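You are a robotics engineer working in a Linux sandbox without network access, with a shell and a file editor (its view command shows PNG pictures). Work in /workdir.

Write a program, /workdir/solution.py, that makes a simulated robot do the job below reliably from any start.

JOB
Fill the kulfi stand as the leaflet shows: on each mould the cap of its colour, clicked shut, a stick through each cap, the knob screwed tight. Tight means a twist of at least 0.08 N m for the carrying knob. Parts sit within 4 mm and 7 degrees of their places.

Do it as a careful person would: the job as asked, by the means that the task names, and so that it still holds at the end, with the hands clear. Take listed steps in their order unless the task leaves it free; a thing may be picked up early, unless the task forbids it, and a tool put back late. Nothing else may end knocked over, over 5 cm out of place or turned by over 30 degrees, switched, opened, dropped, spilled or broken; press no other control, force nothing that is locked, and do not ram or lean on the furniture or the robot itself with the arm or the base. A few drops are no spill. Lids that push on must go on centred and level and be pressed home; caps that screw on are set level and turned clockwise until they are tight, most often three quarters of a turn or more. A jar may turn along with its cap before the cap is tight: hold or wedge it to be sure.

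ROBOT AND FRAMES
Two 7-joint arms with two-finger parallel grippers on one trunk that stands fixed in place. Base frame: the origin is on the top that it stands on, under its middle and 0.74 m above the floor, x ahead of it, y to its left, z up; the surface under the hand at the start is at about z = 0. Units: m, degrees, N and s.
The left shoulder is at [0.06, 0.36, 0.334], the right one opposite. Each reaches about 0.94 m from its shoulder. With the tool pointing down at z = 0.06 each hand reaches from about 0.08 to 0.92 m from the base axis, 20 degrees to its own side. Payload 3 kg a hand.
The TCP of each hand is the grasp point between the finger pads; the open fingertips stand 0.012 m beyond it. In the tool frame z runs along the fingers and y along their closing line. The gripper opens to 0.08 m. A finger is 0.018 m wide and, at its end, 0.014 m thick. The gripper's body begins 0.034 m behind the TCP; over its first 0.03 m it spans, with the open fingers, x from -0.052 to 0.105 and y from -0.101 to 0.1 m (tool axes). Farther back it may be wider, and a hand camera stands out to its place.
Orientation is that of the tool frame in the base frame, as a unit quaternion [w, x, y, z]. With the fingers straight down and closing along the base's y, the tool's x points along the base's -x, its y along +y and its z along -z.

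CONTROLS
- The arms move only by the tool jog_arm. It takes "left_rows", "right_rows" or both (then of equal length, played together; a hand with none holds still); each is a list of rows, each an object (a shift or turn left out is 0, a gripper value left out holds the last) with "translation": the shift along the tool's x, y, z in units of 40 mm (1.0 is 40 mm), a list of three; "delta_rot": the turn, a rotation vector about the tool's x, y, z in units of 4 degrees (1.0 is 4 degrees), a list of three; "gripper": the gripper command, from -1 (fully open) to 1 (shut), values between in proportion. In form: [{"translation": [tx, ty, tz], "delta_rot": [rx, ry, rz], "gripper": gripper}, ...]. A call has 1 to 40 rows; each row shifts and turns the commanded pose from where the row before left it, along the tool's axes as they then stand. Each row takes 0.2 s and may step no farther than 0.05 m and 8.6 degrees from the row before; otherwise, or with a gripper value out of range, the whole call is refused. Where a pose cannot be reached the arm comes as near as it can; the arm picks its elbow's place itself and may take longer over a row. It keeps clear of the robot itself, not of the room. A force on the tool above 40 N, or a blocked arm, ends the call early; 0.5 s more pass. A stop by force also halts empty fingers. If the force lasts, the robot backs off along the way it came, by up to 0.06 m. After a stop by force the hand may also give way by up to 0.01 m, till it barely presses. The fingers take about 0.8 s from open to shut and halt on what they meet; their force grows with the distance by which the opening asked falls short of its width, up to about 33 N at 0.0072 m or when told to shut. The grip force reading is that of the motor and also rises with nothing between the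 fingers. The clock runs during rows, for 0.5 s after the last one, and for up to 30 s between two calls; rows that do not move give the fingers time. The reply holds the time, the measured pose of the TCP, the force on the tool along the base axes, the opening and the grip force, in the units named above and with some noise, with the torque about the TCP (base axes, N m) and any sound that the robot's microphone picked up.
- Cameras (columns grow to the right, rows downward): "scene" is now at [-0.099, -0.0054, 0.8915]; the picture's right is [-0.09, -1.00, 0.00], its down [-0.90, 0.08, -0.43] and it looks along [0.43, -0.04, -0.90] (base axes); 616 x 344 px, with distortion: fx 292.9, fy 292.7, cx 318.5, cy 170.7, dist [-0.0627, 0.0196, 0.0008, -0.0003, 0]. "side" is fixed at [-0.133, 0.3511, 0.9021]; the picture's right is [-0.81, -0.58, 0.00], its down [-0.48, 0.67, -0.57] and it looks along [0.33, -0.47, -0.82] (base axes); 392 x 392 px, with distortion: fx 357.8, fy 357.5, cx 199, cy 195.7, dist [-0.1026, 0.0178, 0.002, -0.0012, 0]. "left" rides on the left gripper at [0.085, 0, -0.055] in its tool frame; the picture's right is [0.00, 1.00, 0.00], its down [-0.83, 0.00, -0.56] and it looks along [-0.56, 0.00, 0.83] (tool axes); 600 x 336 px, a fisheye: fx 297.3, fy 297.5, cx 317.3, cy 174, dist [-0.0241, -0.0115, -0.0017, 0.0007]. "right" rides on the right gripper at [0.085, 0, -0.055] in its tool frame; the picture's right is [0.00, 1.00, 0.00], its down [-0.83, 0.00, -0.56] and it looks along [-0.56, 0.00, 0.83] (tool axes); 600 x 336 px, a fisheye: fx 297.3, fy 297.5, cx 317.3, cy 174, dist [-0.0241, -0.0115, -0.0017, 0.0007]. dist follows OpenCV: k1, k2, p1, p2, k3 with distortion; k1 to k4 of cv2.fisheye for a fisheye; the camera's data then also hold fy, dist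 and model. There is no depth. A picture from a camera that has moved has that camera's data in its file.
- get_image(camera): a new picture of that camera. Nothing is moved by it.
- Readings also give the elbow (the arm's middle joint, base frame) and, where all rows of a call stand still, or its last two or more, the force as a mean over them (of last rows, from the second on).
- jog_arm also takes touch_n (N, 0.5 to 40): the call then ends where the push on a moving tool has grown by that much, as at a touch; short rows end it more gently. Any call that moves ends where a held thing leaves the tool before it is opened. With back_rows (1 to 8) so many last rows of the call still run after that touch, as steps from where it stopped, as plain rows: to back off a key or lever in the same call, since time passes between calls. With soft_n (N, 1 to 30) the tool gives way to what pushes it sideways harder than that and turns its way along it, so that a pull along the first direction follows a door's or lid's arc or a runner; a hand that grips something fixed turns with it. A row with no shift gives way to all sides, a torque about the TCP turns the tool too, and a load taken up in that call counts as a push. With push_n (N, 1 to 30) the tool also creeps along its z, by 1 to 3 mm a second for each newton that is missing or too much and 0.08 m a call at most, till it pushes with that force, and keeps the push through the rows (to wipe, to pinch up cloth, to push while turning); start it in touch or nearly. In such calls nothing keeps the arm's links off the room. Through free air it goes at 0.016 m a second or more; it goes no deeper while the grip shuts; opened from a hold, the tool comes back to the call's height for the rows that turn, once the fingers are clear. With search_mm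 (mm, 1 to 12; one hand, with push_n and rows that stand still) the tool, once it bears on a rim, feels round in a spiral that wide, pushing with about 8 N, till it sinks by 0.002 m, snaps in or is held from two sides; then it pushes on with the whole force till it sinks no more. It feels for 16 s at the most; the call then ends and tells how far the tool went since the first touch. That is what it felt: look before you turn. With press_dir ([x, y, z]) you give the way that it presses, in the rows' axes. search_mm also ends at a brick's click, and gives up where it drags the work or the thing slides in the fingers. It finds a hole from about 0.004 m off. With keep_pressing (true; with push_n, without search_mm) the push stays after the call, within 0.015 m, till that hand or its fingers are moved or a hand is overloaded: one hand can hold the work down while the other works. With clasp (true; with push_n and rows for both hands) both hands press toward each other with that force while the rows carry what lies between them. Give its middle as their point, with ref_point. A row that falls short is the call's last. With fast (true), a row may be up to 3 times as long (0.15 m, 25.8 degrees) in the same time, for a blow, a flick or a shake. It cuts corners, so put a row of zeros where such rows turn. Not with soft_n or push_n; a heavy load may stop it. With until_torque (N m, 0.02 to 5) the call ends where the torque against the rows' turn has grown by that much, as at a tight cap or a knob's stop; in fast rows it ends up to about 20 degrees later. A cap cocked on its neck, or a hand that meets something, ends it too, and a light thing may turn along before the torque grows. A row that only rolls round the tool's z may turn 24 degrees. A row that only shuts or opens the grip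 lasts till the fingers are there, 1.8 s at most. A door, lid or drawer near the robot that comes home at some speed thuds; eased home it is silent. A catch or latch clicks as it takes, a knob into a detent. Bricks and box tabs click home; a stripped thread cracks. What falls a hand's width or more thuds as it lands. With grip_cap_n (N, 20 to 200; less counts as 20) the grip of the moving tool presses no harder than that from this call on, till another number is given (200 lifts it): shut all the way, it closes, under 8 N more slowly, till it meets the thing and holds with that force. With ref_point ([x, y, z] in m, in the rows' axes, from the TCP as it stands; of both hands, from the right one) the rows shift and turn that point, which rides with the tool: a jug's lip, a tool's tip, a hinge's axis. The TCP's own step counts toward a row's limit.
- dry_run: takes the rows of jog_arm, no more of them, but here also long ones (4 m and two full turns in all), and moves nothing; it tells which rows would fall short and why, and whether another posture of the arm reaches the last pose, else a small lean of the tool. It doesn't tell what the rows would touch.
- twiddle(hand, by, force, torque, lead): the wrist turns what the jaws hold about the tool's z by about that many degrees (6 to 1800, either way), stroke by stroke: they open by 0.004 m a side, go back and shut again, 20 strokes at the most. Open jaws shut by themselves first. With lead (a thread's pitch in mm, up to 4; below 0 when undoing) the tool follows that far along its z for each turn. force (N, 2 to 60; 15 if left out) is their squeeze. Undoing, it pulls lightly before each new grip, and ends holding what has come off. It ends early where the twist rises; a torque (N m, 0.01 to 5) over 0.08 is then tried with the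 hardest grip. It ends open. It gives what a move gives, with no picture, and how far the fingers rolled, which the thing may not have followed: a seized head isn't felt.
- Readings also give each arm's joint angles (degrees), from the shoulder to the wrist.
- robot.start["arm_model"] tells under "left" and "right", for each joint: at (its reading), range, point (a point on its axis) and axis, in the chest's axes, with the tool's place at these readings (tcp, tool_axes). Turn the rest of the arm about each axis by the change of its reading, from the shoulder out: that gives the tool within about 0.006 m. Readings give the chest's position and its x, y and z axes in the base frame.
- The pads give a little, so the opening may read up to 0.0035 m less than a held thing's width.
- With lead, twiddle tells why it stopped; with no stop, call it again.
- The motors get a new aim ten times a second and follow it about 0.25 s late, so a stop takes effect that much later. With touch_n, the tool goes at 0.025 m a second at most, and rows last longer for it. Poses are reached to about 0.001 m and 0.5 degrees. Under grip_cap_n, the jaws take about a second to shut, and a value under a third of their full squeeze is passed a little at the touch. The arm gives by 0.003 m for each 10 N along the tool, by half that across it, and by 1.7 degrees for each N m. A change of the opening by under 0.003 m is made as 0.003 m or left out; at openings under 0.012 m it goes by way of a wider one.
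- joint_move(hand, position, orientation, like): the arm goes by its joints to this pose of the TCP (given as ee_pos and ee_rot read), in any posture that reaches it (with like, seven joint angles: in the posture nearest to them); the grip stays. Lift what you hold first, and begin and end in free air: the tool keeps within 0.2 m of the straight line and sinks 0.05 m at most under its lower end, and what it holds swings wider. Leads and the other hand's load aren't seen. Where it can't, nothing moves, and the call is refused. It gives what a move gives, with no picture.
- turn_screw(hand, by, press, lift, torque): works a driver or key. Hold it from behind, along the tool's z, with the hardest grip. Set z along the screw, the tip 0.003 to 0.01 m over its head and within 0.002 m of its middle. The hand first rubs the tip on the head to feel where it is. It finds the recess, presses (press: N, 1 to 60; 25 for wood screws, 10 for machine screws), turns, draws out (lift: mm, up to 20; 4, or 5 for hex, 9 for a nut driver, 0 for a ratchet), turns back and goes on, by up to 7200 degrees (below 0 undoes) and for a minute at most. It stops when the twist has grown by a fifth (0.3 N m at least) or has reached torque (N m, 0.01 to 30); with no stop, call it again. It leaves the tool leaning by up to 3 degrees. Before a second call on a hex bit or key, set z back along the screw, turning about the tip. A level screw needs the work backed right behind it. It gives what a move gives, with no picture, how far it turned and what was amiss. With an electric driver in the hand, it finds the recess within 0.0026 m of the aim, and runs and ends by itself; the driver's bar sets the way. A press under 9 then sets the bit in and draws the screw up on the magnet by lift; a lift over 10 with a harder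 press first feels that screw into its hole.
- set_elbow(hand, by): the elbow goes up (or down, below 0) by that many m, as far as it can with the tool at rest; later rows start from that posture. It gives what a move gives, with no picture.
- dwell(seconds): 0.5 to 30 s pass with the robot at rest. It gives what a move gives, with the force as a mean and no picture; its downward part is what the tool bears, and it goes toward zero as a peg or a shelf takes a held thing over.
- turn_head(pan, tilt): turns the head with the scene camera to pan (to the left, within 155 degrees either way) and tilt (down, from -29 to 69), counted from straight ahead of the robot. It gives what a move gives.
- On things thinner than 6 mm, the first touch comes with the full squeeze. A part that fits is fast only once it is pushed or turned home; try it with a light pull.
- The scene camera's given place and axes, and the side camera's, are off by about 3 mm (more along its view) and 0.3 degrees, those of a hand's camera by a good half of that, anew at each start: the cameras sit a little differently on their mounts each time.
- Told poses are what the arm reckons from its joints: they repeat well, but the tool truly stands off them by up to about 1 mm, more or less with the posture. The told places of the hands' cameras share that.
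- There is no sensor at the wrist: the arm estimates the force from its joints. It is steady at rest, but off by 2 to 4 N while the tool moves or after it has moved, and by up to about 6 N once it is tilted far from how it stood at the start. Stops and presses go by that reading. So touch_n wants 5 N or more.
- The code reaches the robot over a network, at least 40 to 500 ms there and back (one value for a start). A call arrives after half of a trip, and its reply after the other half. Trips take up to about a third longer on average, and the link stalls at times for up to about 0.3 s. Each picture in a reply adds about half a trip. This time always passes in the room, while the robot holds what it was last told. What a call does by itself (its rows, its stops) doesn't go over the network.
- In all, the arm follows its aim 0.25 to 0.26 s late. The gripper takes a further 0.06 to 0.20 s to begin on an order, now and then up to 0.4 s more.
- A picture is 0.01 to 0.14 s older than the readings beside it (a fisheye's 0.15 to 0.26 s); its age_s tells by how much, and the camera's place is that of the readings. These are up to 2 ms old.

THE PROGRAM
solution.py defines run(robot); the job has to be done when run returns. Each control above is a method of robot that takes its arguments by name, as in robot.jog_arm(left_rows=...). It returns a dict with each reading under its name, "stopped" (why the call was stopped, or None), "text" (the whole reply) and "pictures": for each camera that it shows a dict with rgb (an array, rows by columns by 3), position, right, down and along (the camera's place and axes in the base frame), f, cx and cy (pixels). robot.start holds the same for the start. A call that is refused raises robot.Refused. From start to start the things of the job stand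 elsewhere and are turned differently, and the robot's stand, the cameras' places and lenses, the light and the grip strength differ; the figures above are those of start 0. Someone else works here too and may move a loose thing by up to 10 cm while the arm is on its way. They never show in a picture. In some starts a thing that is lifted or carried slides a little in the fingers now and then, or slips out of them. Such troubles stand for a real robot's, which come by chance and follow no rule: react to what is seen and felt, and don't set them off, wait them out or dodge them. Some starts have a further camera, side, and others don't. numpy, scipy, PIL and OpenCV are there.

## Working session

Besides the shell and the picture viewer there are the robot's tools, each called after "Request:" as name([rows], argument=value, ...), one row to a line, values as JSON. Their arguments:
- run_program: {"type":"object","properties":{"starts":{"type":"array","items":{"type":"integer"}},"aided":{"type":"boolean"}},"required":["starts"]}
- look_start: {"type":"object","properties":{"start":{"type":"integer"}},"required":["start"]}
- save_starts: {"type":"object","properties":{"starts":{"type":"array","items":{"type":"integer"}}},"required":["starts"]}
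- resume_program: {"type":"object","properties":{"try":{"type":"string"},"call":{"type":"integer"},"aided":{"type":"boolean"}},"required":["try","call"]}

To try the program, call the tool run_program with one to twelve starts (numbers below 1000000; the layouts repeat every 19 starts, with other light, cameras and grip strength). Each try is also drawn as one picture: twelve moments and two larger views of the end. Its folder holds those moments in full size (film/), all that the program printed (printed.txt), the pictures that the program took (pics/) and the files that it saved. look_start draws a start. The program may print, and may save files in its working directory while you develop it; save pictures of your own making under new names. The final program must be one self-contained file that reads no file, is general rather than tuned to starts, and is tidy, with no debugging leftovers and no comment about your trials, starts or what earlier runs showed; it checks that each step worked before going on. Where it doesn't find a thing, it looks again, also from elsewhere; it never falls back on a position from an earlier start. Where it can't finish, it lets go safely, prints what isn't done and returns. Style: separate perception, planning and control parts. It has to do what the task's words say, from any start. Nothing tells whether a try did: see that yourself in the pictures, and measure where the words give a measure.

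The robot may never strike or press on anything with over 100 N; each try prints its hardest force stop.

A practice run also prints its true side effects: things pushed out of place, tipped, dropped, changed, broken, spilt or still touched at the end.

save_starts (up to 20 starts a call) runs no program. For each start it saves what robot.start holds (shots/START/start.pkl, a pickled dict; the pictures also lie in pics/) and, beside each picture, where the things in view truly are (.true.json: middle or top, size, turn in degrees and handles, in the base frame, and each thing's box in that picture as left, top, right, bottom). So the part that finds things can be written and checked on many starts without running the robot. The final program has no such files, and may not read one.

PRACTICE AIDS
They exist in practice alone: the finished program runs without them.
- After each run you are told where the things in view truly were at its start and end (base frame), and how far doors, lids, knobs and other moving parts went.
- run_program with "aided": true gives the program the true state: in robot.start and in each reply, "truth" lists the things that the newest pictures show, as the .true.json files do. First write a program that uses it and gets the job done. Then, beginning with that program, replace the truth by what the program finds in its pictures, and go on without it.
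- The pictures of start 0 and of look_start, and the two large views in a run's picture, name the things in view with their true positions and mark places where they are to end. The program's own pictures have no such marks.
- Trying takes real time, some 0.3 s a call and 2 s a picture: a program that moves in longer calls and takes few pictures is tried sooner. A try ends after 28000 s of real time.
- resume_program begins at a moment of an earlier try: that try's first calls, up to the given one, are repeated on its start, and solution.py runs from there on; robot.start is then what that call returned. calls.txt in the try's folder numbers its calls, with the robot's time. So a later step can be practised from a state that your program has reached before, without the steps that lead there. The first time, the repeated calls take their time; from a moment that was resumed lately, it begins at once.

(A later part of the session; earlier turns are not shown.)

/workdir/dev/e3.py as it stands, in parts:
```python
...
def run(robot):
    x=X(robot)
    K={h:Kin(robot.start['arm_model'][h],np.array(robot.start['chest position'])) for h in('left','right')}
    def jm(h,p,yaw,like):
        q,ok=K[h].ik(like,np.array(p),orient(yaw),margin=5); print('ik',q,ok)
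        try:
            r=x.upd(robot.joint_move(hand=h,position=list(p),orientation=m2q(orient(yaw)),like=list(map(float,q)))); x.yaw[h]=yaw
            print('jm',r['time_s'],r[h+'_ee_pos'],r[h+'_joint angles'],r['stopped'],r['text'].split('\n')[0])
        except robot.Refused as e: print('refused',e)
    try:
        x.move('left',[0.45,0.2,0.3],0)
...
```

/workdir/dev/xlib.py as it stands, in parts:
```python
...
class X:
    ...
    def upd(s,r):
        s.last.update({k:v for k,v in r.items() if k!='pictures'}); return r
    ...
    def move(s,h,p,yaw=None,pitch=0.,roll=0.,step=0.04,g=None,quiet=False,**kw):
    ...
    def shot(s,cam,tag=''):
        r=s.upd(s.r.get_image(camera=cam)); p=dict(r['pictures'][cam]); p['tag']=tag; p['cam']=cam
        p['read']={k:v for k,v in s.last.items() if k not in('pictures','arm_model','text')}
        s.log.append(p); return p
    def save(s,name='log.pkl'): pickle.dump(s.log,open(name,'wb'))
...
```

View /workdir/dev/a.png

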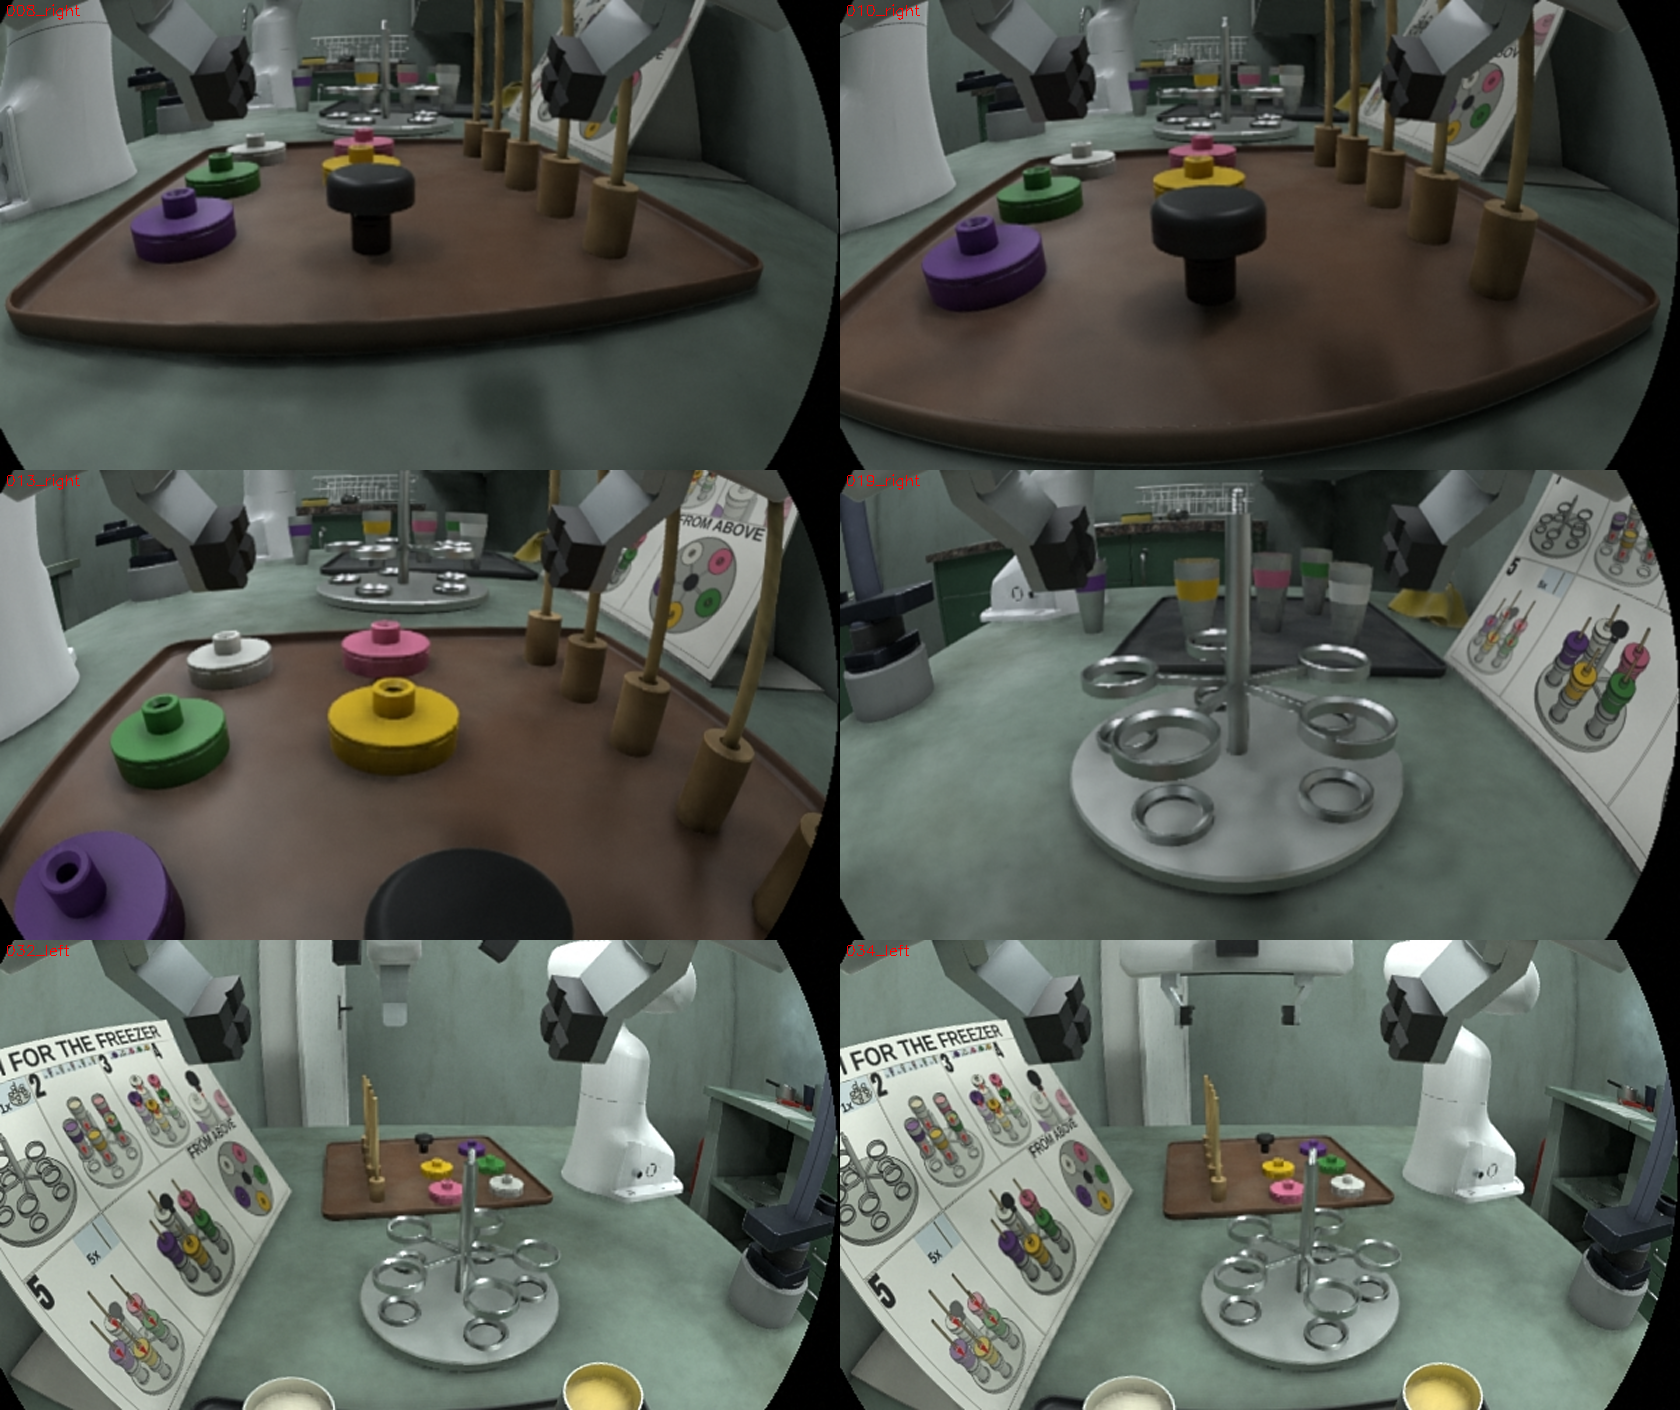

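```bash
cd /workdir; cat > dev/cam.py <<'E'
import numpy as np, cv2, pickle
class View:
    def __init__(s,p):
        s.rgb=np.asarray(p['rgb']); s.pos=np.array(p['position'],float); s.R=np.array([p['right'],p['down'],p['along']],float)
        s.f=np.array([p['f'],p.get('fy',p['f'])]); s.c=np.array([p['cx'],p['cy']]); s.k=np.array(p['dist']); s.fish=p['model']=='fisheye'
    def project(s,P):
        C=(np.asarray(P,float)-s.pos)@s.R.T
        if s.fish:
            r=np.hypot(C[...,0],C[...,1])+1e-12; t=np.arctan2(r,C[...,2]); t2=t*t; k=s.k
            d=t*(1+t2*(k[0]+t2*(k[1]+t2*(k[2]+t2*k[3]))))
            return C[...,:2]*(d/r)[...,None]*s.f+s.c
        x,y=C[...,0]/C[...,2],C[...,1]/C[...,2]; r2=x*x+y*y; k1,k2,p1,p2,k3=s.k; g=1+r2*(k1+r2*(k2+r2*k3))
        return np.stack([x*g+2*p1*x*y+p2*(r2+2*x*x),y*g+p1*(r2+2*y*y)+2*p2*x*y],-1)*s.f+s.c
    def sample(s,P):
        uv=s.project(P).astype(np.float32); return cv2.remap(s.rgb,uv[...,0],uv[...,1],cv2.INTER_CUBIC)
def grid(im,xs,ys,step=10):
    im=im.copy()
    for a,ax in((xs,0),(ys,1)):
        mm=a*1000
        for v in range(int(np.ceil(mm.min()/step))*step,int(mm.max())+1,step):
            i=int(np.argmin(abs(mm-v)))
            if ax==0: im[::3,i]=(255,0,0); cv2.putText(im,str(v),(i+2,12),0,0.4,(255,255,0),1)
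            else: im[i,::3]=(255,0,0); cv2.putText(im,str(v),(2,i-2),0,0.4,(255,255,0),1)
    return im
def side(v,c,w,z0,z1,res):
    d=np.array(c)-v.pos[:2]; d/=np.linalg.norm(d); t=np.array([d[1],-d[0]])
    xs=np.arange(-w,w,res); zs=np.arange(z1,z0,-res); X,Z=np.meshgrid(xs,zs)
    return grid(v.sample(np.stack([c[0]+X*t[0],c[1]+X*t[1],Z],-1)),xs,zs)
def top(v,c,w,z,res):
    xs=np.arange(w,-w,-res); Y,X=np.meshgrid(xs,xs)
    return grid(v.sample(np.stack([c[0]+X,c[1]+Y,0*X+z],-1)),xs,xs)
def tile(ims,out,cols):
    H=max(i.shape[0] for i in ims); W=max(i.shape[1] for i in ims)
    ims=[np.pad(i,((0,H-i.shape[0]),(0,W-i.shape[1]),(0,0))) for i in ims]
    while len(ims)%cols: ims.append(ims[0]*0)
    cv2.imwrite(out,np.vstack([np.hstack(ims[j:j+cols]) for j in range(0,len(ims),cols)])[...,::-1])
E
python3 - <<'E'
import sys; sys.path.insert(0,'dev')
from cam import *
L=pickle.load(open('runs/005_start0/log.pkl','rb')); V=[View(p) for p in L]
L3=pickle.load(open('runs/003_start0/log.pkl','rb')); V3=[View(p) for p in L3]
st=(0.342,-0.079); a=np.radians(-169)
ims=[top(V[0],(0.35,-0.47),0.04,0.04,0.00016),top(V[1],(0.35,-0.47),0.04,0.04,0.00016),top(V3[11],(0.35,-0.47),0.04,0.04,0.00016),
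 side(V[4],(0.338,-0.382),0.04,-0.02,0.06,0.00016),side(V[6],st,0.04,0.08,0.16,0.00016),side(V3[9],(0.303,0.115),0.05,0,0.1,0.0002)]
tile(ims,'dev/a.png',3)
ims=[top(V3[4],st,0.1,0.058,0.00028),top(V[7],st,0.1,0.058,0.00028),top(V[7],st,0.1,0.012,0.00028),side(V[6],st,0.1,-0.04,0.16,0.00028)]
tile(ims,'dev/b.png',2)
E
```

```text
(no output)
```

View /workdir/dev/a.png

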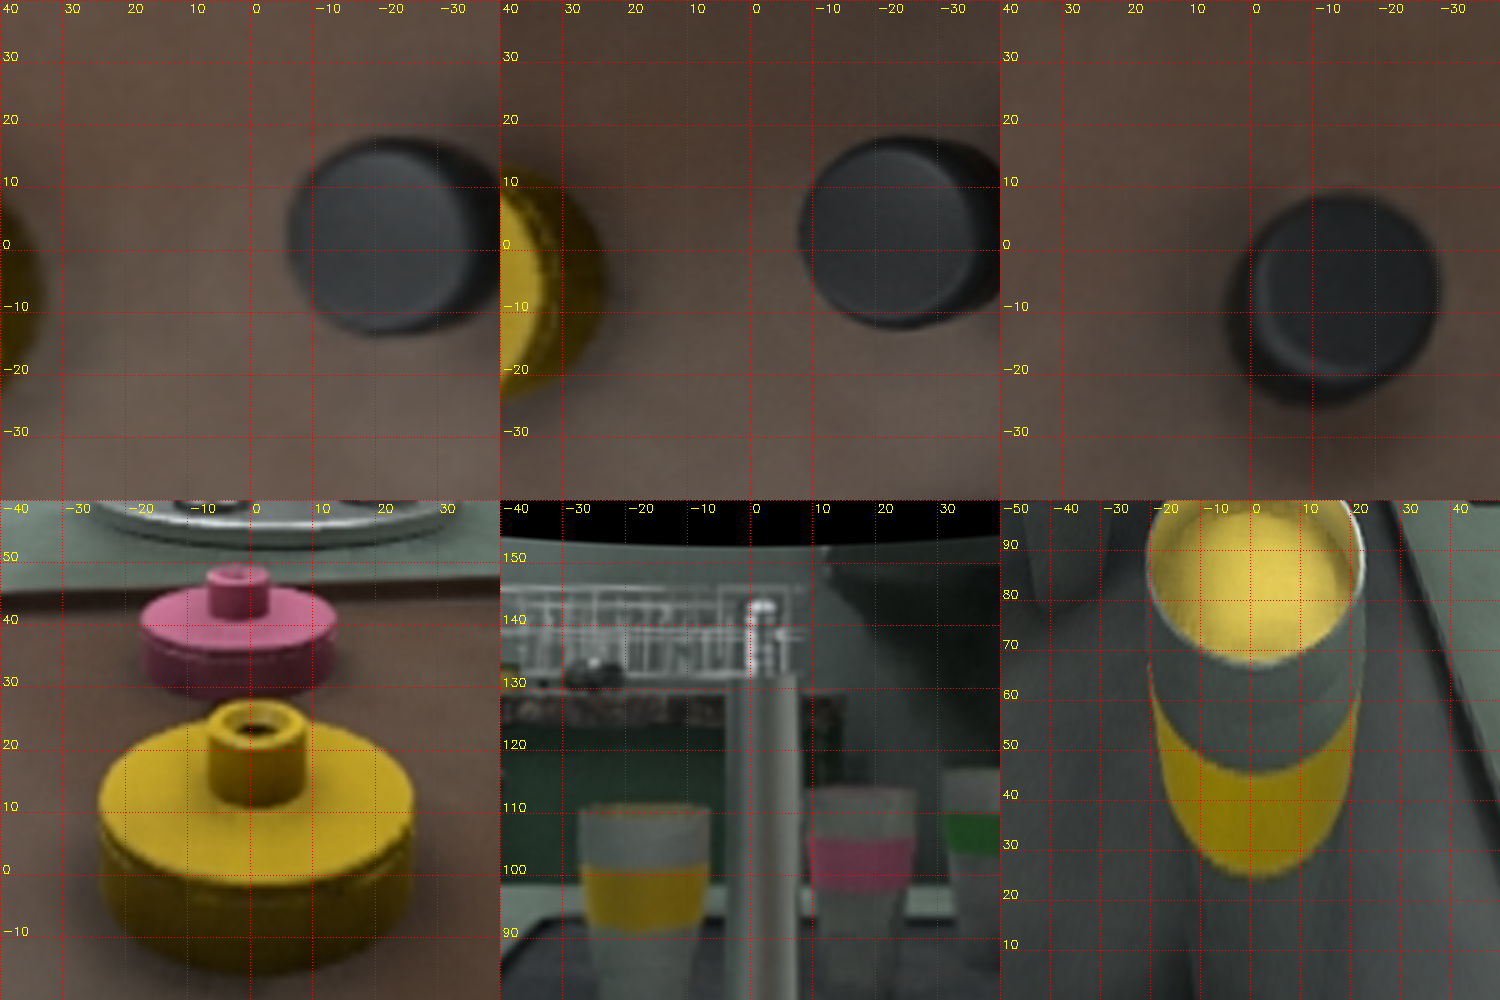

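View /workdir/dev/b.png

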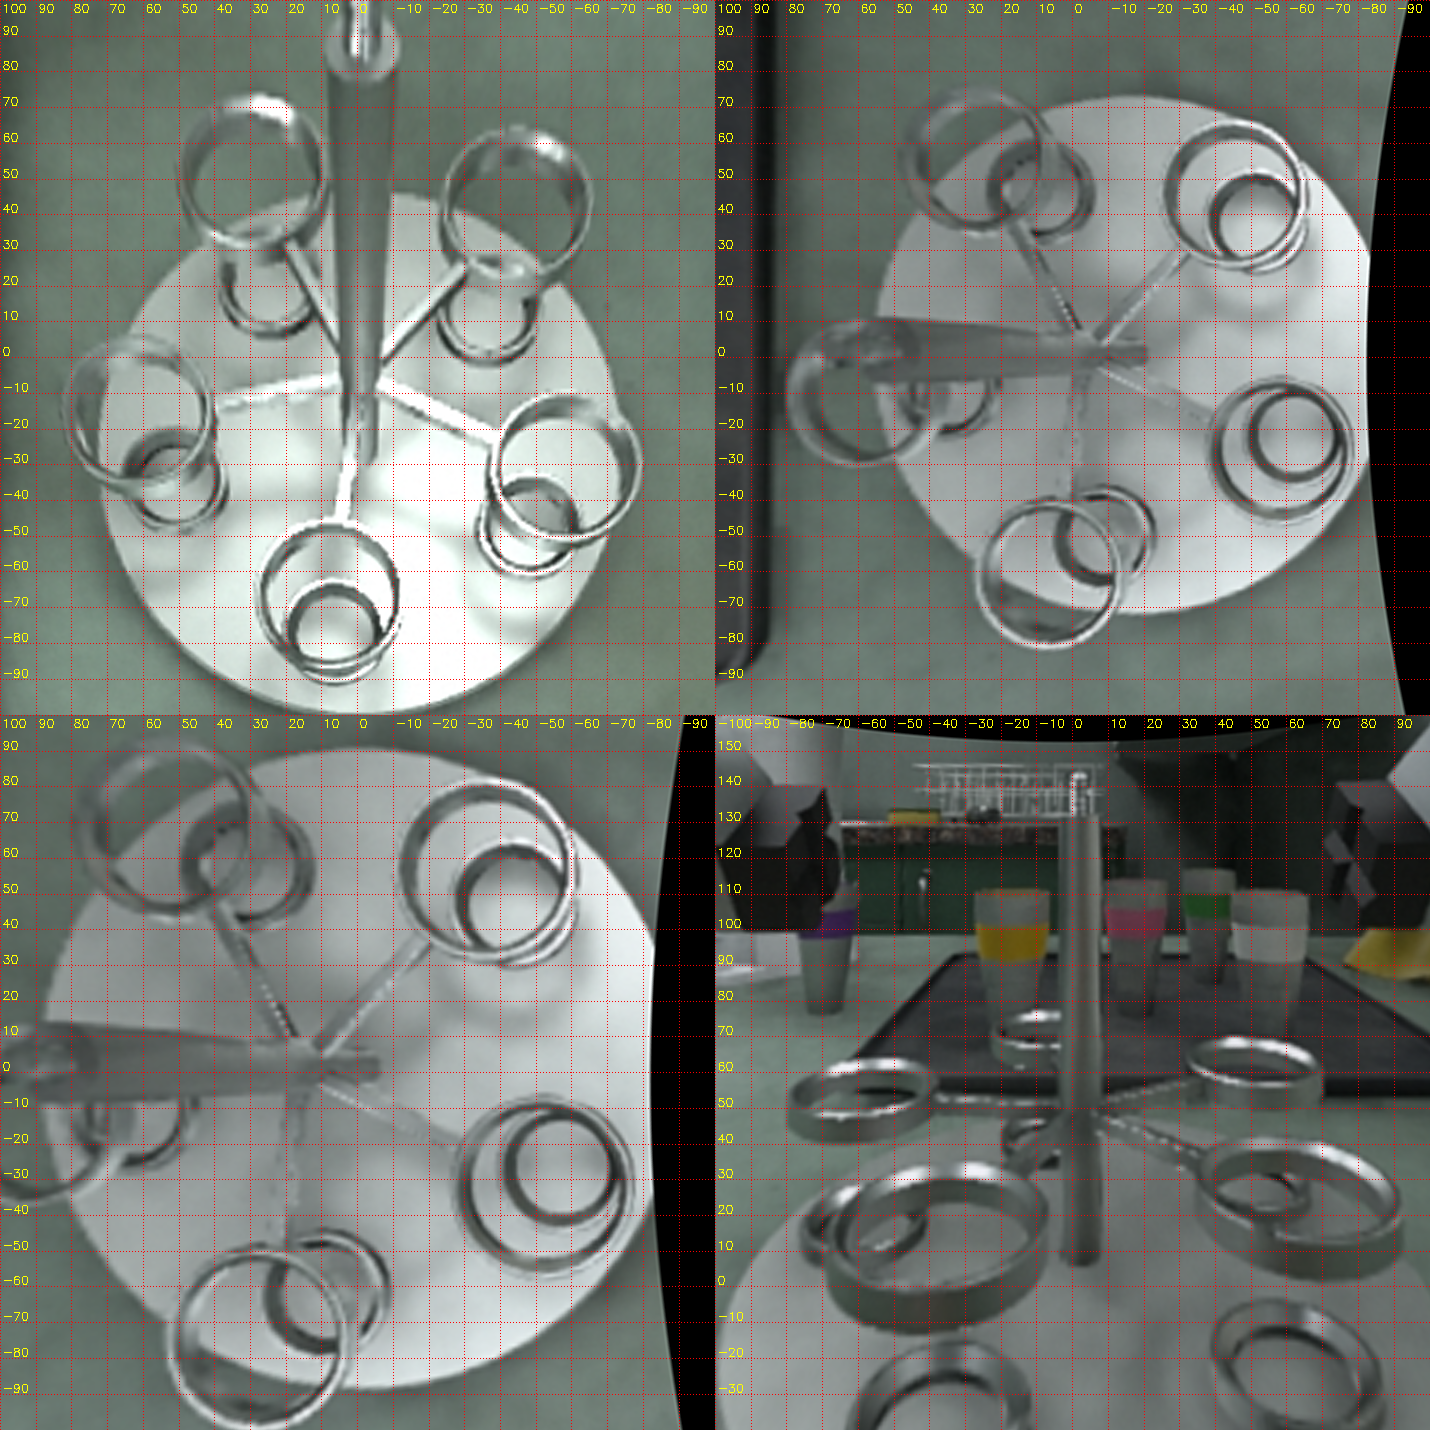

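```bash
cd /workdir; cat > dev/dims.py <<'E'
import sys; sys.path.insert(0,'dev')
from cam import *
from scipy.spatial.transform import Rotation as Rot
np.set_printoptions(precision=4,suppress=True,linewidth=200)
L=pickle.load(open('runs/005_start0/log.pkl','rb')); L3=pickle.load(open('runs/003_start0/log.pkl','rb'))
def cview(p,m):
    v=View(p); v.pos=v.pos+v.R.T@m[:3]; v.R=Rot.from_rotvec(m[3:]).as_matrix().T@v.R; return v
def search(v,uv,n,reach):
    im=cv2.GaussianBlur(v.rgb.astype(np.float32),(0,0),0.6)
    s=np.arange(-reach-1,reach+1.01,0.25); t=np.stack([-n[:,1],n[:,0]],1)
    prof=0
    for k in(-1,0,1):
        q=(uv[:,None]+s[None,:,None]*n[:,None]+k*t[:,None]).astype(np.float32); prof=prof+cv2.remap(im,q[...,0],q[...,1],cv2.INTER_CUBIC)/3
    g=np.linalg.norm(prof[:,4:]-prof[:,:-4],axis=2); s=s[2:-2]
    pk=(g[:,1:-1]>=g[:,2:])&(g[:,1:-1]>g[:,:-2]); sc=np.where(pk,np.sqrt(g[:,1:-1])*np.exp(-0.5*(s[1:-1]/reach*1.5)**2),0); i=sc.argmax(1)+1; r=np.arange(len(i))
    a,b,c=g[r,i-1],g[r,i],g[r,i+1]
    return s[i]+0.25*np.clip(0.5*(a-c)/(a-2*b+c-1e-9),-1,1), np.where(sc.max(1)>0,b,0)
def circ(c,r,z,a): return np.stack([c[0]+r*np.cos(a),c[1]+r*np.sin(a),0*a+z],1)
def arc(v,c,side,n):
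    b=np.arctan2(v.pos[1]-c[1],v.pos[0]-c[0])
    return {'all':np.linspace(0,2*np.pi,2*n,endpoint=False),'near':b+np.linspace(-1.45,1.45,n),'far':b+np.pi+np.linspace(-1.45,1.45,n)}[side]
def run(pics,par,sig,curves,reaches=(6,4,3,2,2,1.5,1.5),out='dev/a.png',zoom=3):
    names=[k for k in par if sig.get(k,0)>0]; p0=dict(par); S=np.array([sig[k] for k in names])
    def mk(p,par): return cview(p,np.array([par[p['cam'][0]+str(i)] for i in range(6)]))
    for reach in reaches:
        data=[]
        for p in pics:
            v=mk(p,par); cs=curves(par); A=[arc(v,c,side,n) for c,r,z,side,n in cs]
            P=np.vstack([circ(c,r,z,a) for (c,r,z,_,_),a in zip(cs,A)]); P2=np.vstack([circ(c,r,z,a+0.01) for (c,r,z,_,_),a in zip(cs,A)])
            uv=v.project(P); t=v.project(P2)-uv; t/=np.linalg.norm(t,axis=1)[:,None]; n=np.stack([t[:,1],-t[:,0]],1)
            d,g=search(v,uv,n,reach); w=np.clip((g-2)/8,0,1)*(uv[:,0]>30)*(uv[:,0]<590)*(uv[:,1]>3)*(uv[:,1]<332); data.append((p,A,uv+d[:,None]*n,n,w))
        def res(par):
            cs=curves(par); return np.concatenate([((mk(p,par).project(np.vstack([circ(c,r,z,a) for (c,r,z,_,_),a in zip(cs,A)]))-tg)*n).sum(1) for p,A,tg,n,w in data])
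        W=np.concatenate([d[4] for d in data])
        for _ in range(3):
            r=res(par); J=np.stack([(res({**par,k:par[k]+1e-5})-r)/1e-5 for k in names],1); w=W/(1+(r/(0.3*reach))**2)**2/10
            x=np.array([par[k]-p0[k] for k in names]); dx=-np.linalg.solve(J.T@(J*w[:,None])+np.diag(S**-2),J.T@(w*r)+x/S**2)
            for k,d in zip(names,dx): par[k]+=d
    print({k:round(float(par[k])*1000,2) for k in names},'med',np.median(abs(r[W>0.5])))
    ims=[]
    for p,A,tg,n,w in data:
        v=mk(p,par); uv=v.project(np.vstack([circ(c,r,z,a) for (c,r,z,_,_),a in zip(curves(par),A)]))
        lo=np.maximum(uv.min(0)-8,0).astype(int); hi=np.minimum(uv.max(0)+8,[600,336]).astype(int); z=zoom if zoom<50 else zoom/max(hi-lo)
        im=cv2.resize(v.rgb[lo[1]:hi[1],lo[0]:hi[0]],None,fx=z,fy=z,interpolation=cv2.INTER_CUBIC)
        for q in (uv-lo+0.5)*z-0.5: cv2.circle(im,(int(round(q[0])),int(round(q[1]))),1,(255,0,0),-1)
        ims.append(im)
    return par,ims
mount={f'{h}{i}':0. for h in 'lr' for i in range(6)}; msig={f'{h}{i}':(0.002 if i<3 else 0.003) for h in 'lr' for i in range(6)}
if __name__=='__main__':
    def stand(p):
        c=np.array([p['x'],p['y']]); cs=[(c,p['R'],p['zd'],'all',60),(c,p['R'],0.,'near',40)]
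        for k in range(5):
            a=p['yaw']+k*2*np.pi/5; e=c+p['pr']*np.array([np.cos(a),np.sin(a)])
            cs+=[(e,p['ro'],p['zt'],'far',12),(e,p['ro'],p['zb'],'near',12),(e,p['ri'],p['zb'],'far',12),(e,p['rit'],p['zt'],'near',12),(e,p['so'],p['st'],'far',8),(e,p['so'],p['zd'],'near',8),(e,p['si'],p['zd'],'far',8)]
        return cs
    par=dict(mount,x=0.342,y=-0.079,yaw=np.radians(174),R=0.092,zd=0.007,pr=0.064,ro=0.021,zt=0.054,zb=0.046,ri=0.0175,rit=0.019,so=0.0175,st=0.012,si=0.0135)
    sig=dict(msig,x=0.001,y=0.001,yaw=0.05,R=0.00002)
    pics=[L3[i] for i in(2,3,4,5,6,7)]+[L[i] for i in(5,6,7,8,9)]
    par,ims=run(pics,par,sig,stand,(7,7,6,5,4,3))
    par,ims=run(pics,par,{**{k:0.002 for k in par},**sig},stand,(3,3,2,2,2,1.5,1.5,1.5),zoom=560)
    tile([ims[i] for i in(1,2,5,6,7,9)],'dev/a.png',3); pickle.dump(par,open('dev/par0.pkl','wb'))
E
python3 dev/dims.py
```

```text
{'l0': 0.88, 'l1': -0.93, 'l2': 1.97, 'l3': 2.25, 'l4': 0.92, 'l5': 2.46, 'r0': 2.01, 'r1': 0.21, 'r2': -1.69, 'r3': 0.37, 'r4': 0.5, 'r5': -0.56, 'x': 341.32, 'y': -78.88, 'yaw': 3009.25, 'R': 92.0} med 0.6997876694657463
{'l0': 0.93, 'l1': -0.76, 'l2': 1.8, 'l3': 2.34, 'l4': 1.0, 'l5': 3.23, 'r0': 2.12, 'r1': 0.0, 'r2': -2.5, 'r3': 0.06, 'r4': 0.47, 'r5': -1.01, 'x': 341.28, 'y': -78.89, 'yaw': 3008.31, 'R': 92.0, 'zd': 7.44, 'pr': 64.34, 'ro': 21.29, 'zt': 53.43, 'zb': 45.68, 'ri': 17.72, 'rit': 19.64, 'so': 17.38, 'st': 12.21, 'si': 13.74} med 0.5063559227831484
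```

View /workdir/dev/a.png

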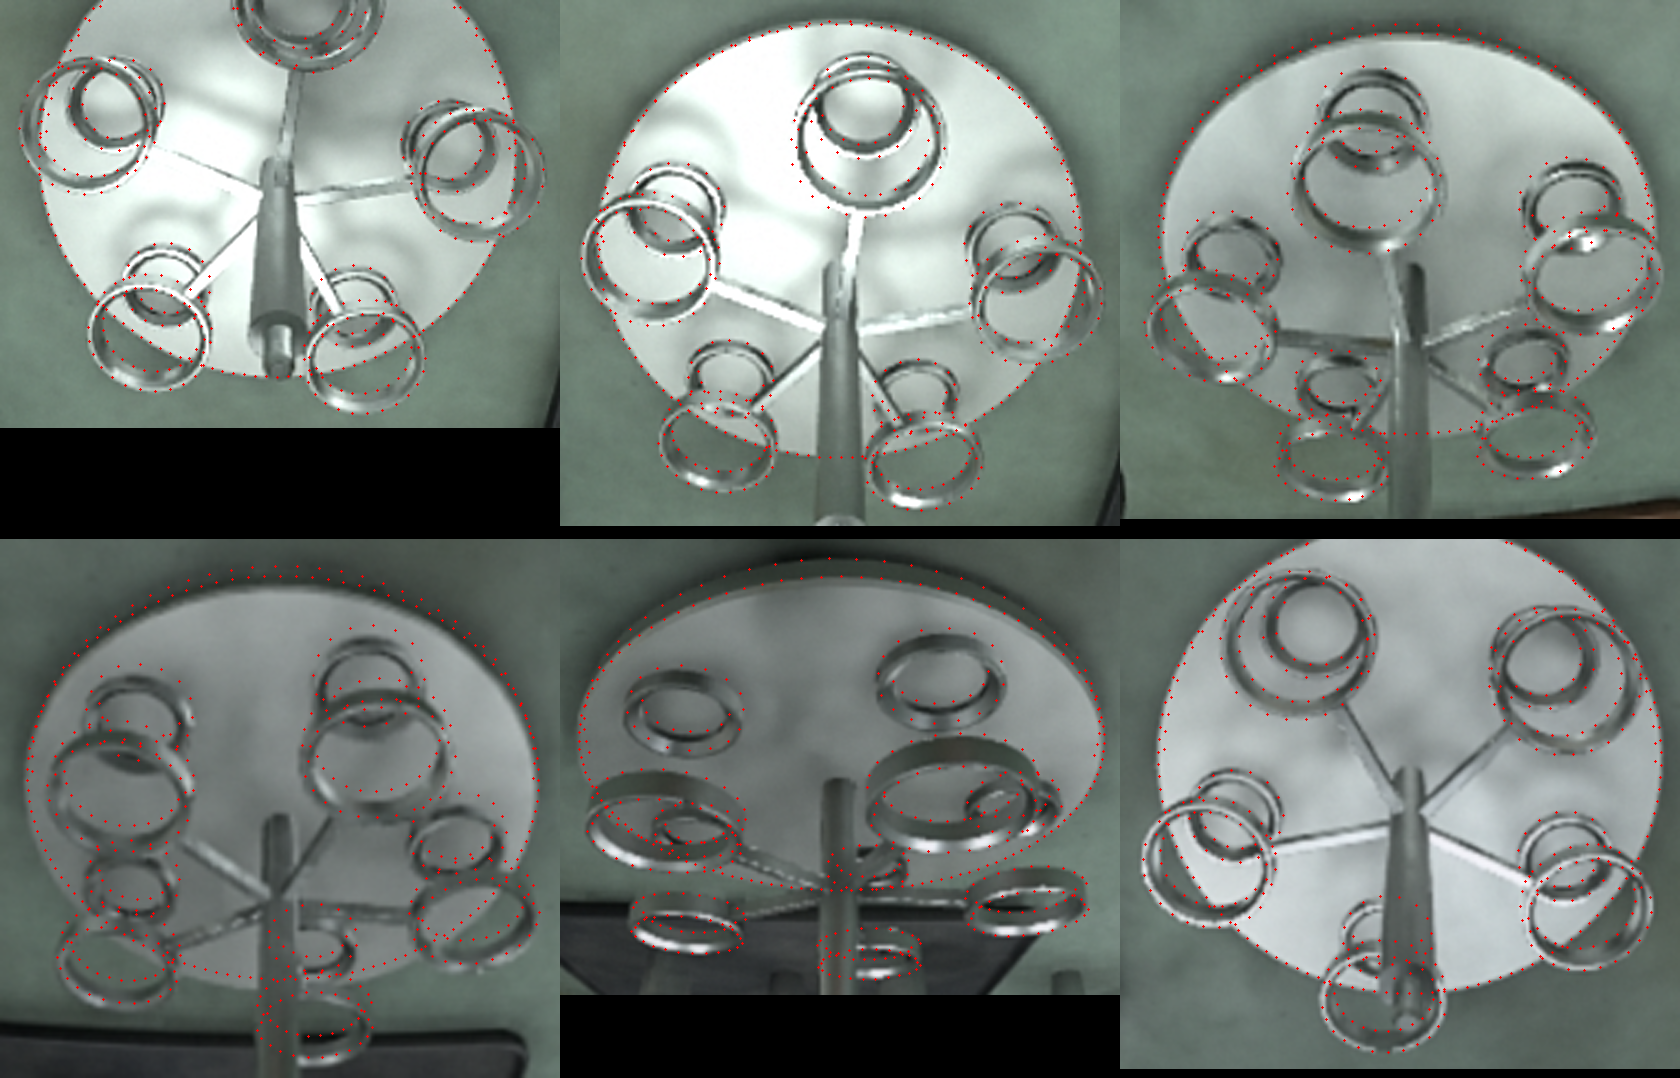

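```bash
cd /workdir; python3 - <<'E'
s=open('dev/xlib.py').read()
s=s.replace("r=s.upd(s.r.get_image(camera=cam))","s.upd(s.r.dwell(seconds=0.6)); r=s.upd(s.r.get_image(camera=cam))")
open('dev/xlib.py','w').write(s)
E
cat > dev/e4.py <<'E'
def run(robot):
    x=X(robot); sx,sy=0.342,-0.079
    def go(h,p,yaw,tag,pitch=0):
        x.move(h,p,yaw,pitch=pitch,quiet=True)
        if tag: x.shot(h,tag); print(len(x.log)-1,h,tag,p,yaw,x.last[h+'_ee_pos'])
    try:
        go('left',[0.40,0.2,0.3],0,'survey')
        for yaw in (0,-90,-180):
            a=np.radians(yaw); go('left',[sx-0.03*np.cos(a),sy-0.03*np.sin(a),0.19],yaw,'stand')
        go('left',[sx,sy+0.06,0.27],-90,'stand'); go('left',[sx,sy+0.12,0.19],-90,'stand')
        go('left',[0.303,0.115,0.19],-90,'mould');go('left',[0.303,0.115,0.125],-90,'mould')
        go('left',[0.303,0.115,0.125],0,'mould'); go('left',[0.27,0.115,0.125],0,'mould');go('left',[0.27,0.1,0.10],0,'mould',-30)
        go('left',[0.30,0.115,0.22],0,None); go('left',[0.4,0.35,0.3],0,'survey')
        go('right',[0.36,-0.2,0.3],0,'survey')
        for yaw in (0,90,180):
            a=np.radians(yaw); go('right',[sx-0.03*np.cos(a),sy-0.03*np.sin(a),0.19],yaw,'stand')
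        go('right',[sx,sy-0.06,0.27],90,'stand'); go('right',[sx,sy-0.11,0.13],90,'stand',-30); go('right',[sx,sy-0.12,0.22],90,'stand')
        go('right',[0.42,-0.39,0.22],0,'stick');go('right',[0.43,-0.39,0.17],0,'stick');go('right',[0.44,-0.39,0.17],90,'stick')
        go('right',[0.35,-0.48,0.18],0,'knob');go('right',[0.345,-0.48,0.09],0,'knob');go('right',[0.345,-0.48,0.06],0,'knob');go('right',[0.33,-0.48,0.09],0,'knob',-35)
        go('right',[0.335,-0.384,0.10],0,'cap');go('right',[0.335,-0.384,0.06],0,'cap');go('right',[0.33,-0.384,0.08],0,'cap',-30)
        go('right',[0.34,-0.40,0.2],0,None);go('right',[0.32,-0.53,0.2],90,'knob');go('right',[0.32,-0.53,0.075],90,'knob',-35)
    finally:
        x.save()
E
cat dev/xlib.py dev/kin.py dev/e4.py > solution.py
```

```text
(no output)
```

Request:
run_program(starts=[0], aided=true)

```text
start 0: the program ran to its end; ended at 111 s after 95 calls; force stops 0; side effects: none; picture: runs/006_start0/film.png
truly, at the start (base frame, m): kulfi stand middle [0.342, -0.079, 0.074], turned -169.0 degrees; mango mould middle [0.303, 0.115, 0.048], turned -90.0 degrees; bamboo stick middle [0.426, -0.292, 0.074], turned -83.0 degrees; pista mould middle [0.443, 0.275, 0.048], turned -90.0 degrees; bamboo stick middle [0.432, -0.341, 0.074], turned -83.0 degrees; rose mould middle [0.378, 0.185, 0.048], turned -90.0 degrees; bamboo stick middle [0.439, -0.391, 0.074], turned -83.0 degrees; malai mould middle [0.448, 0.115, 0.048], turned 121.0 degrees; bamboo stick middle [0.445, -0.441, 0.074], turned -83.0 degrees; jamun mould middle [0.164, 0.201, 0.044], turned 107.0 degrees; bamboo stick middle [0.451, -0.49, 0.074], turned -83.0 degrees; yellow mould cap middle [0.337, -0.384, 0.016], turned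 -83.0 degrees; green mould cap middle [0.248, -0.4, 0.016], turned -83.0 degrees; pink mould cap middle [0.331, -0.299, 0.016], turned -83.0 degrees; white mould cap middle [0.243, -0.315, 0.016], turned -83.0 degrees; purple mould cap middle [0.264, -0.483, 0.016], turned -83.0 degrees
truly, at the end (base frame, m): kulfi stand middle [0.342, -0.079, 0.074], turned -169.0 degrees; mango mould middle [0.303, 0.115, 0.048], turned -90.0 degrees; bamboo stick middle [0.426, -0.292, 0.074], turned -83.0 degrees; pista mould middle [0.443, 0.275, 0.048], turned -90.0 degrees; bamboo stick middle [0.432, -0.341, 0.074], turned -83.0 degrees; rose mould middle [0.378, 0.185, 0.048], turned -90.0 degrees; bamboo stick middle [0.439, -0.391, 0.074], turned -83.0 degrees; malai mould middle [0.448, 0.115, 0.048], turned 121.0 degrees; bamboo stick middle [0.445, -0.441, 0.074], turned -83.0 degrees; jamun mould middle [0.164, 0.201, 0.044], turned 107.0 degrees; bamboo stick middle [0.451, -0.49, 0.074], turned -83.0 degrees; yellow mould cap middle [0.337, -0.384, 0.016], turned -83.0 degrees; green mould cap middle [0.248, -0.4, 0.016], turned -83.0 degrees; pink mould cap middle [0.331, -0.299, 0.016], turned -83.0 degrees; white mould cap middle [0.243, -0.315, 0.016], turned -83.0 degrees; purple mould cap middle [0.264, -0.483, 0.016], turned -83.0 degrees
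0 left survey [0.4, 0.2, 0.3] 0 [0.3998, 0.2004, 0.2993]
1 left stand [np.float64(0.31200000000000006), np.float64(-0.079), 0.19] 0 [0.3115, -0.0787, 0.1897]
2 left stand [np.float64(0.342), np.float64(-0.049), 0.19] -90 [0.342, -0.0488, 0.1895]
3 left stand [np.float64(0.372), np.float64(-0.079), 0.19] -180 [0.3715, -0.0793, 0.1895]
4 left stand [0.342, -0.019000000000000003, 0.27] -90 [0.3419, -0.0189, 0.2697]
5 left stand [0.342, 0.040999999999999995, 0.19] -90 [0.342, 0.0414, 0.1907]
6 left mould [0.303, 0.115, 0.19] -90 [0.3031, 0.1148, 0.1896]
7 left mould [0.303, 0.115, 0.125] -90 [0.3031, 0.1146, 0.1258]
8 left mould [0.303, 0.115, 0.125] 0 [0.3029, 0.115, 0.1246]
9 left mould [0.27, 0.115, 0.125] 0 [0.2708, 0.115, 0.1244]
10 left mould [0.27, 0.1, 0.1] 0 [0.2694, 0.0994, 0.1]
11 left survey [0.4, 0.35, 0.3] 0 [0.4012, 0.3497, 0.3011]
12 right survey [0.36, -0.2, 0.3] 0 [0.3597, -0.2004, 0.3003]
13 right stand [np.float64(0.31200000000000006), np.float64(-0.079), 0.19] 0 [0.3114, -0.0785, 0.1893]
14 right stand [np.float64(0.342), np.float64(-0.109), 0.19] 90 [0.3425, -0.1092, 0.1907]
15 right stand [np.float64(0.372), np.float64(-0.079), 0.19] 180 [0.3723, -0.0791, 0.1892]
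16 right stand [0.342, -0.139, 0.27] 90 [0.342, -0.1387, 0.27]
17 right stand [0.342, -0.189, 0.13] 90 [0.3407, -0.19, 0.1303]
18 right stand [0.342, -0.199, 0.22] 90 [0.3415, -0.199, 0.22]
19 right stick [0.42, -0.39, 0.22] 0 [0.4204, -0.3893, 0.2202]
20 right stick [0.43, -0.39, 0.17] 0 [0.4301, -0.39, 0.1707]
21 right stick [0.44, -0.39, 0.17] 90 [0.4394, -0.3907, 0.1687]
22 right knob [0.35, -0.48, 0.18] 0 [0.351, -0.4797, 0.18]
23 right knob [0.345, -0.48, 0.09] 0 [0.3453, -0.4797, 0.0901]
24 right knob [0.345, -0.48, 0.06] 0 [0.3447, -0.4806, 0.0603]
25 right knob [0.33, -0.48, 0.09] 0 [0.3297, -0.4798, 0.0897]
26 right cap [0.335, -0.384, 0.1] 0 [0.3358, -0.3839, 0.1001]
27 right cap [0.335, -0.384, 0.06] 0 [0.335, -0.3846, 0.0601]
28 right cap [0.33, -0.384, 0.08] 0 [0.3311, -0.3842, 0.0753]
29 right knob [0.32, -0.53, 0.2] 90 [0.3266, -0.4583, 0.1535]
30 right knob [0.32, -0.53, 0.075] 90 [0.3264, -0.4605, 0.1504]
```

```bash
cd /workdir; cat > dev/dims2.py <<'E'
import sys; sys.path.insert(0,'dev')
from dims import *
L=pickle.load(open('runs/006_start0/log.pkl','rb'))
def stand(p):
    c=np.array([p['x'],p['y']]); cs=[(c,p['R'],p['zd'],'all',60),(c,0.092,0.,'near',40)]
    for k in range(5):
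        a=p['yaw']+k*2*np.pi/5; e=c+p['pr']*np.array([np.cos(a),np.sin(a)])
        cs+=[(e,p['ro'],p['zt'],'far',12),(e,p['ro'],p['zb'],'near',12),(e,p['ri'],p['zb'],'far',12),(e,p['rit'],p['zt'],'near',12),(e,p['so'],p['st'],'far',8),(e,p['so'],p['zd'],'near',8),(e,p['si'],p['zd'],'far',8)]
    return cs
par=dict(mount,x=0.342,y=-0.079,yaw=np.radians(173),R=0.0915,zd=0.007,pr=0.064,ro=0.021,zt=0.054,zb=0.046,ri=0.0175,rit=0.019,so=0.0175,st=0.012,si=0.0135)
sig=dict(msig,x=0.001,y=0.001,yaw=0.05)
pics=[L[i] for i in(1,2,3,4,5,13,14,15,16,17,18)]
par,ims=run(pics,par,sig,stand,(7,7,6,5,4,3))
par,ims=run(pics,par,{**{k:0.002 for k in par},**sig},stand,(3,3,2,2,2,2,2,2,1.5,1.5,1.5),zoom=560)
tile([ims[i] for i in(0,1,4,5,7,9)],'dev/a.png',3); pickle.dump(par,open('dev/par0.pkl','wb'))
E
python3 dev/dims2.py
```

```text
{'l0': 0.71, 'l1': -1.06, 'l2': 2.3, 'l3': 2.34, 'l4': 1.17, 'l5': 0.64, 'r0': 1.8, 'r1': 0.43, 'r2': -1.34, 'r3': 2.73, 'r4': 1.47, 'r5': -1.61, 'x': 341.24, 'y': -78.4, 'yaw': 3009.05} med 0.6234703630148434
{'l0': 0.62, 'l1': -1.08, 'l2': 2.81, 'l3': 1.21, 'l4': 1.78, 'l5': 1.26, 'r0': 1.83, 'r1': 0.19, 'r2': -1.38, 'r3': 2.17, 'r4': 1.58, 'r5': -2.66, 'x': 341.39, 'y': -78.61, 'yaw': 3009.79, 'R': 91.07, 'zd': 8.74, 'pr': 64.17, 'ro': 21.4, 'zt': 53.41, 'zb': 45.79, 'ri': 17.78, 'rit': 19.76, 'so': 17.81, 'st': 12.08, 'si': 13.22} med 0.41136499087667827
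```

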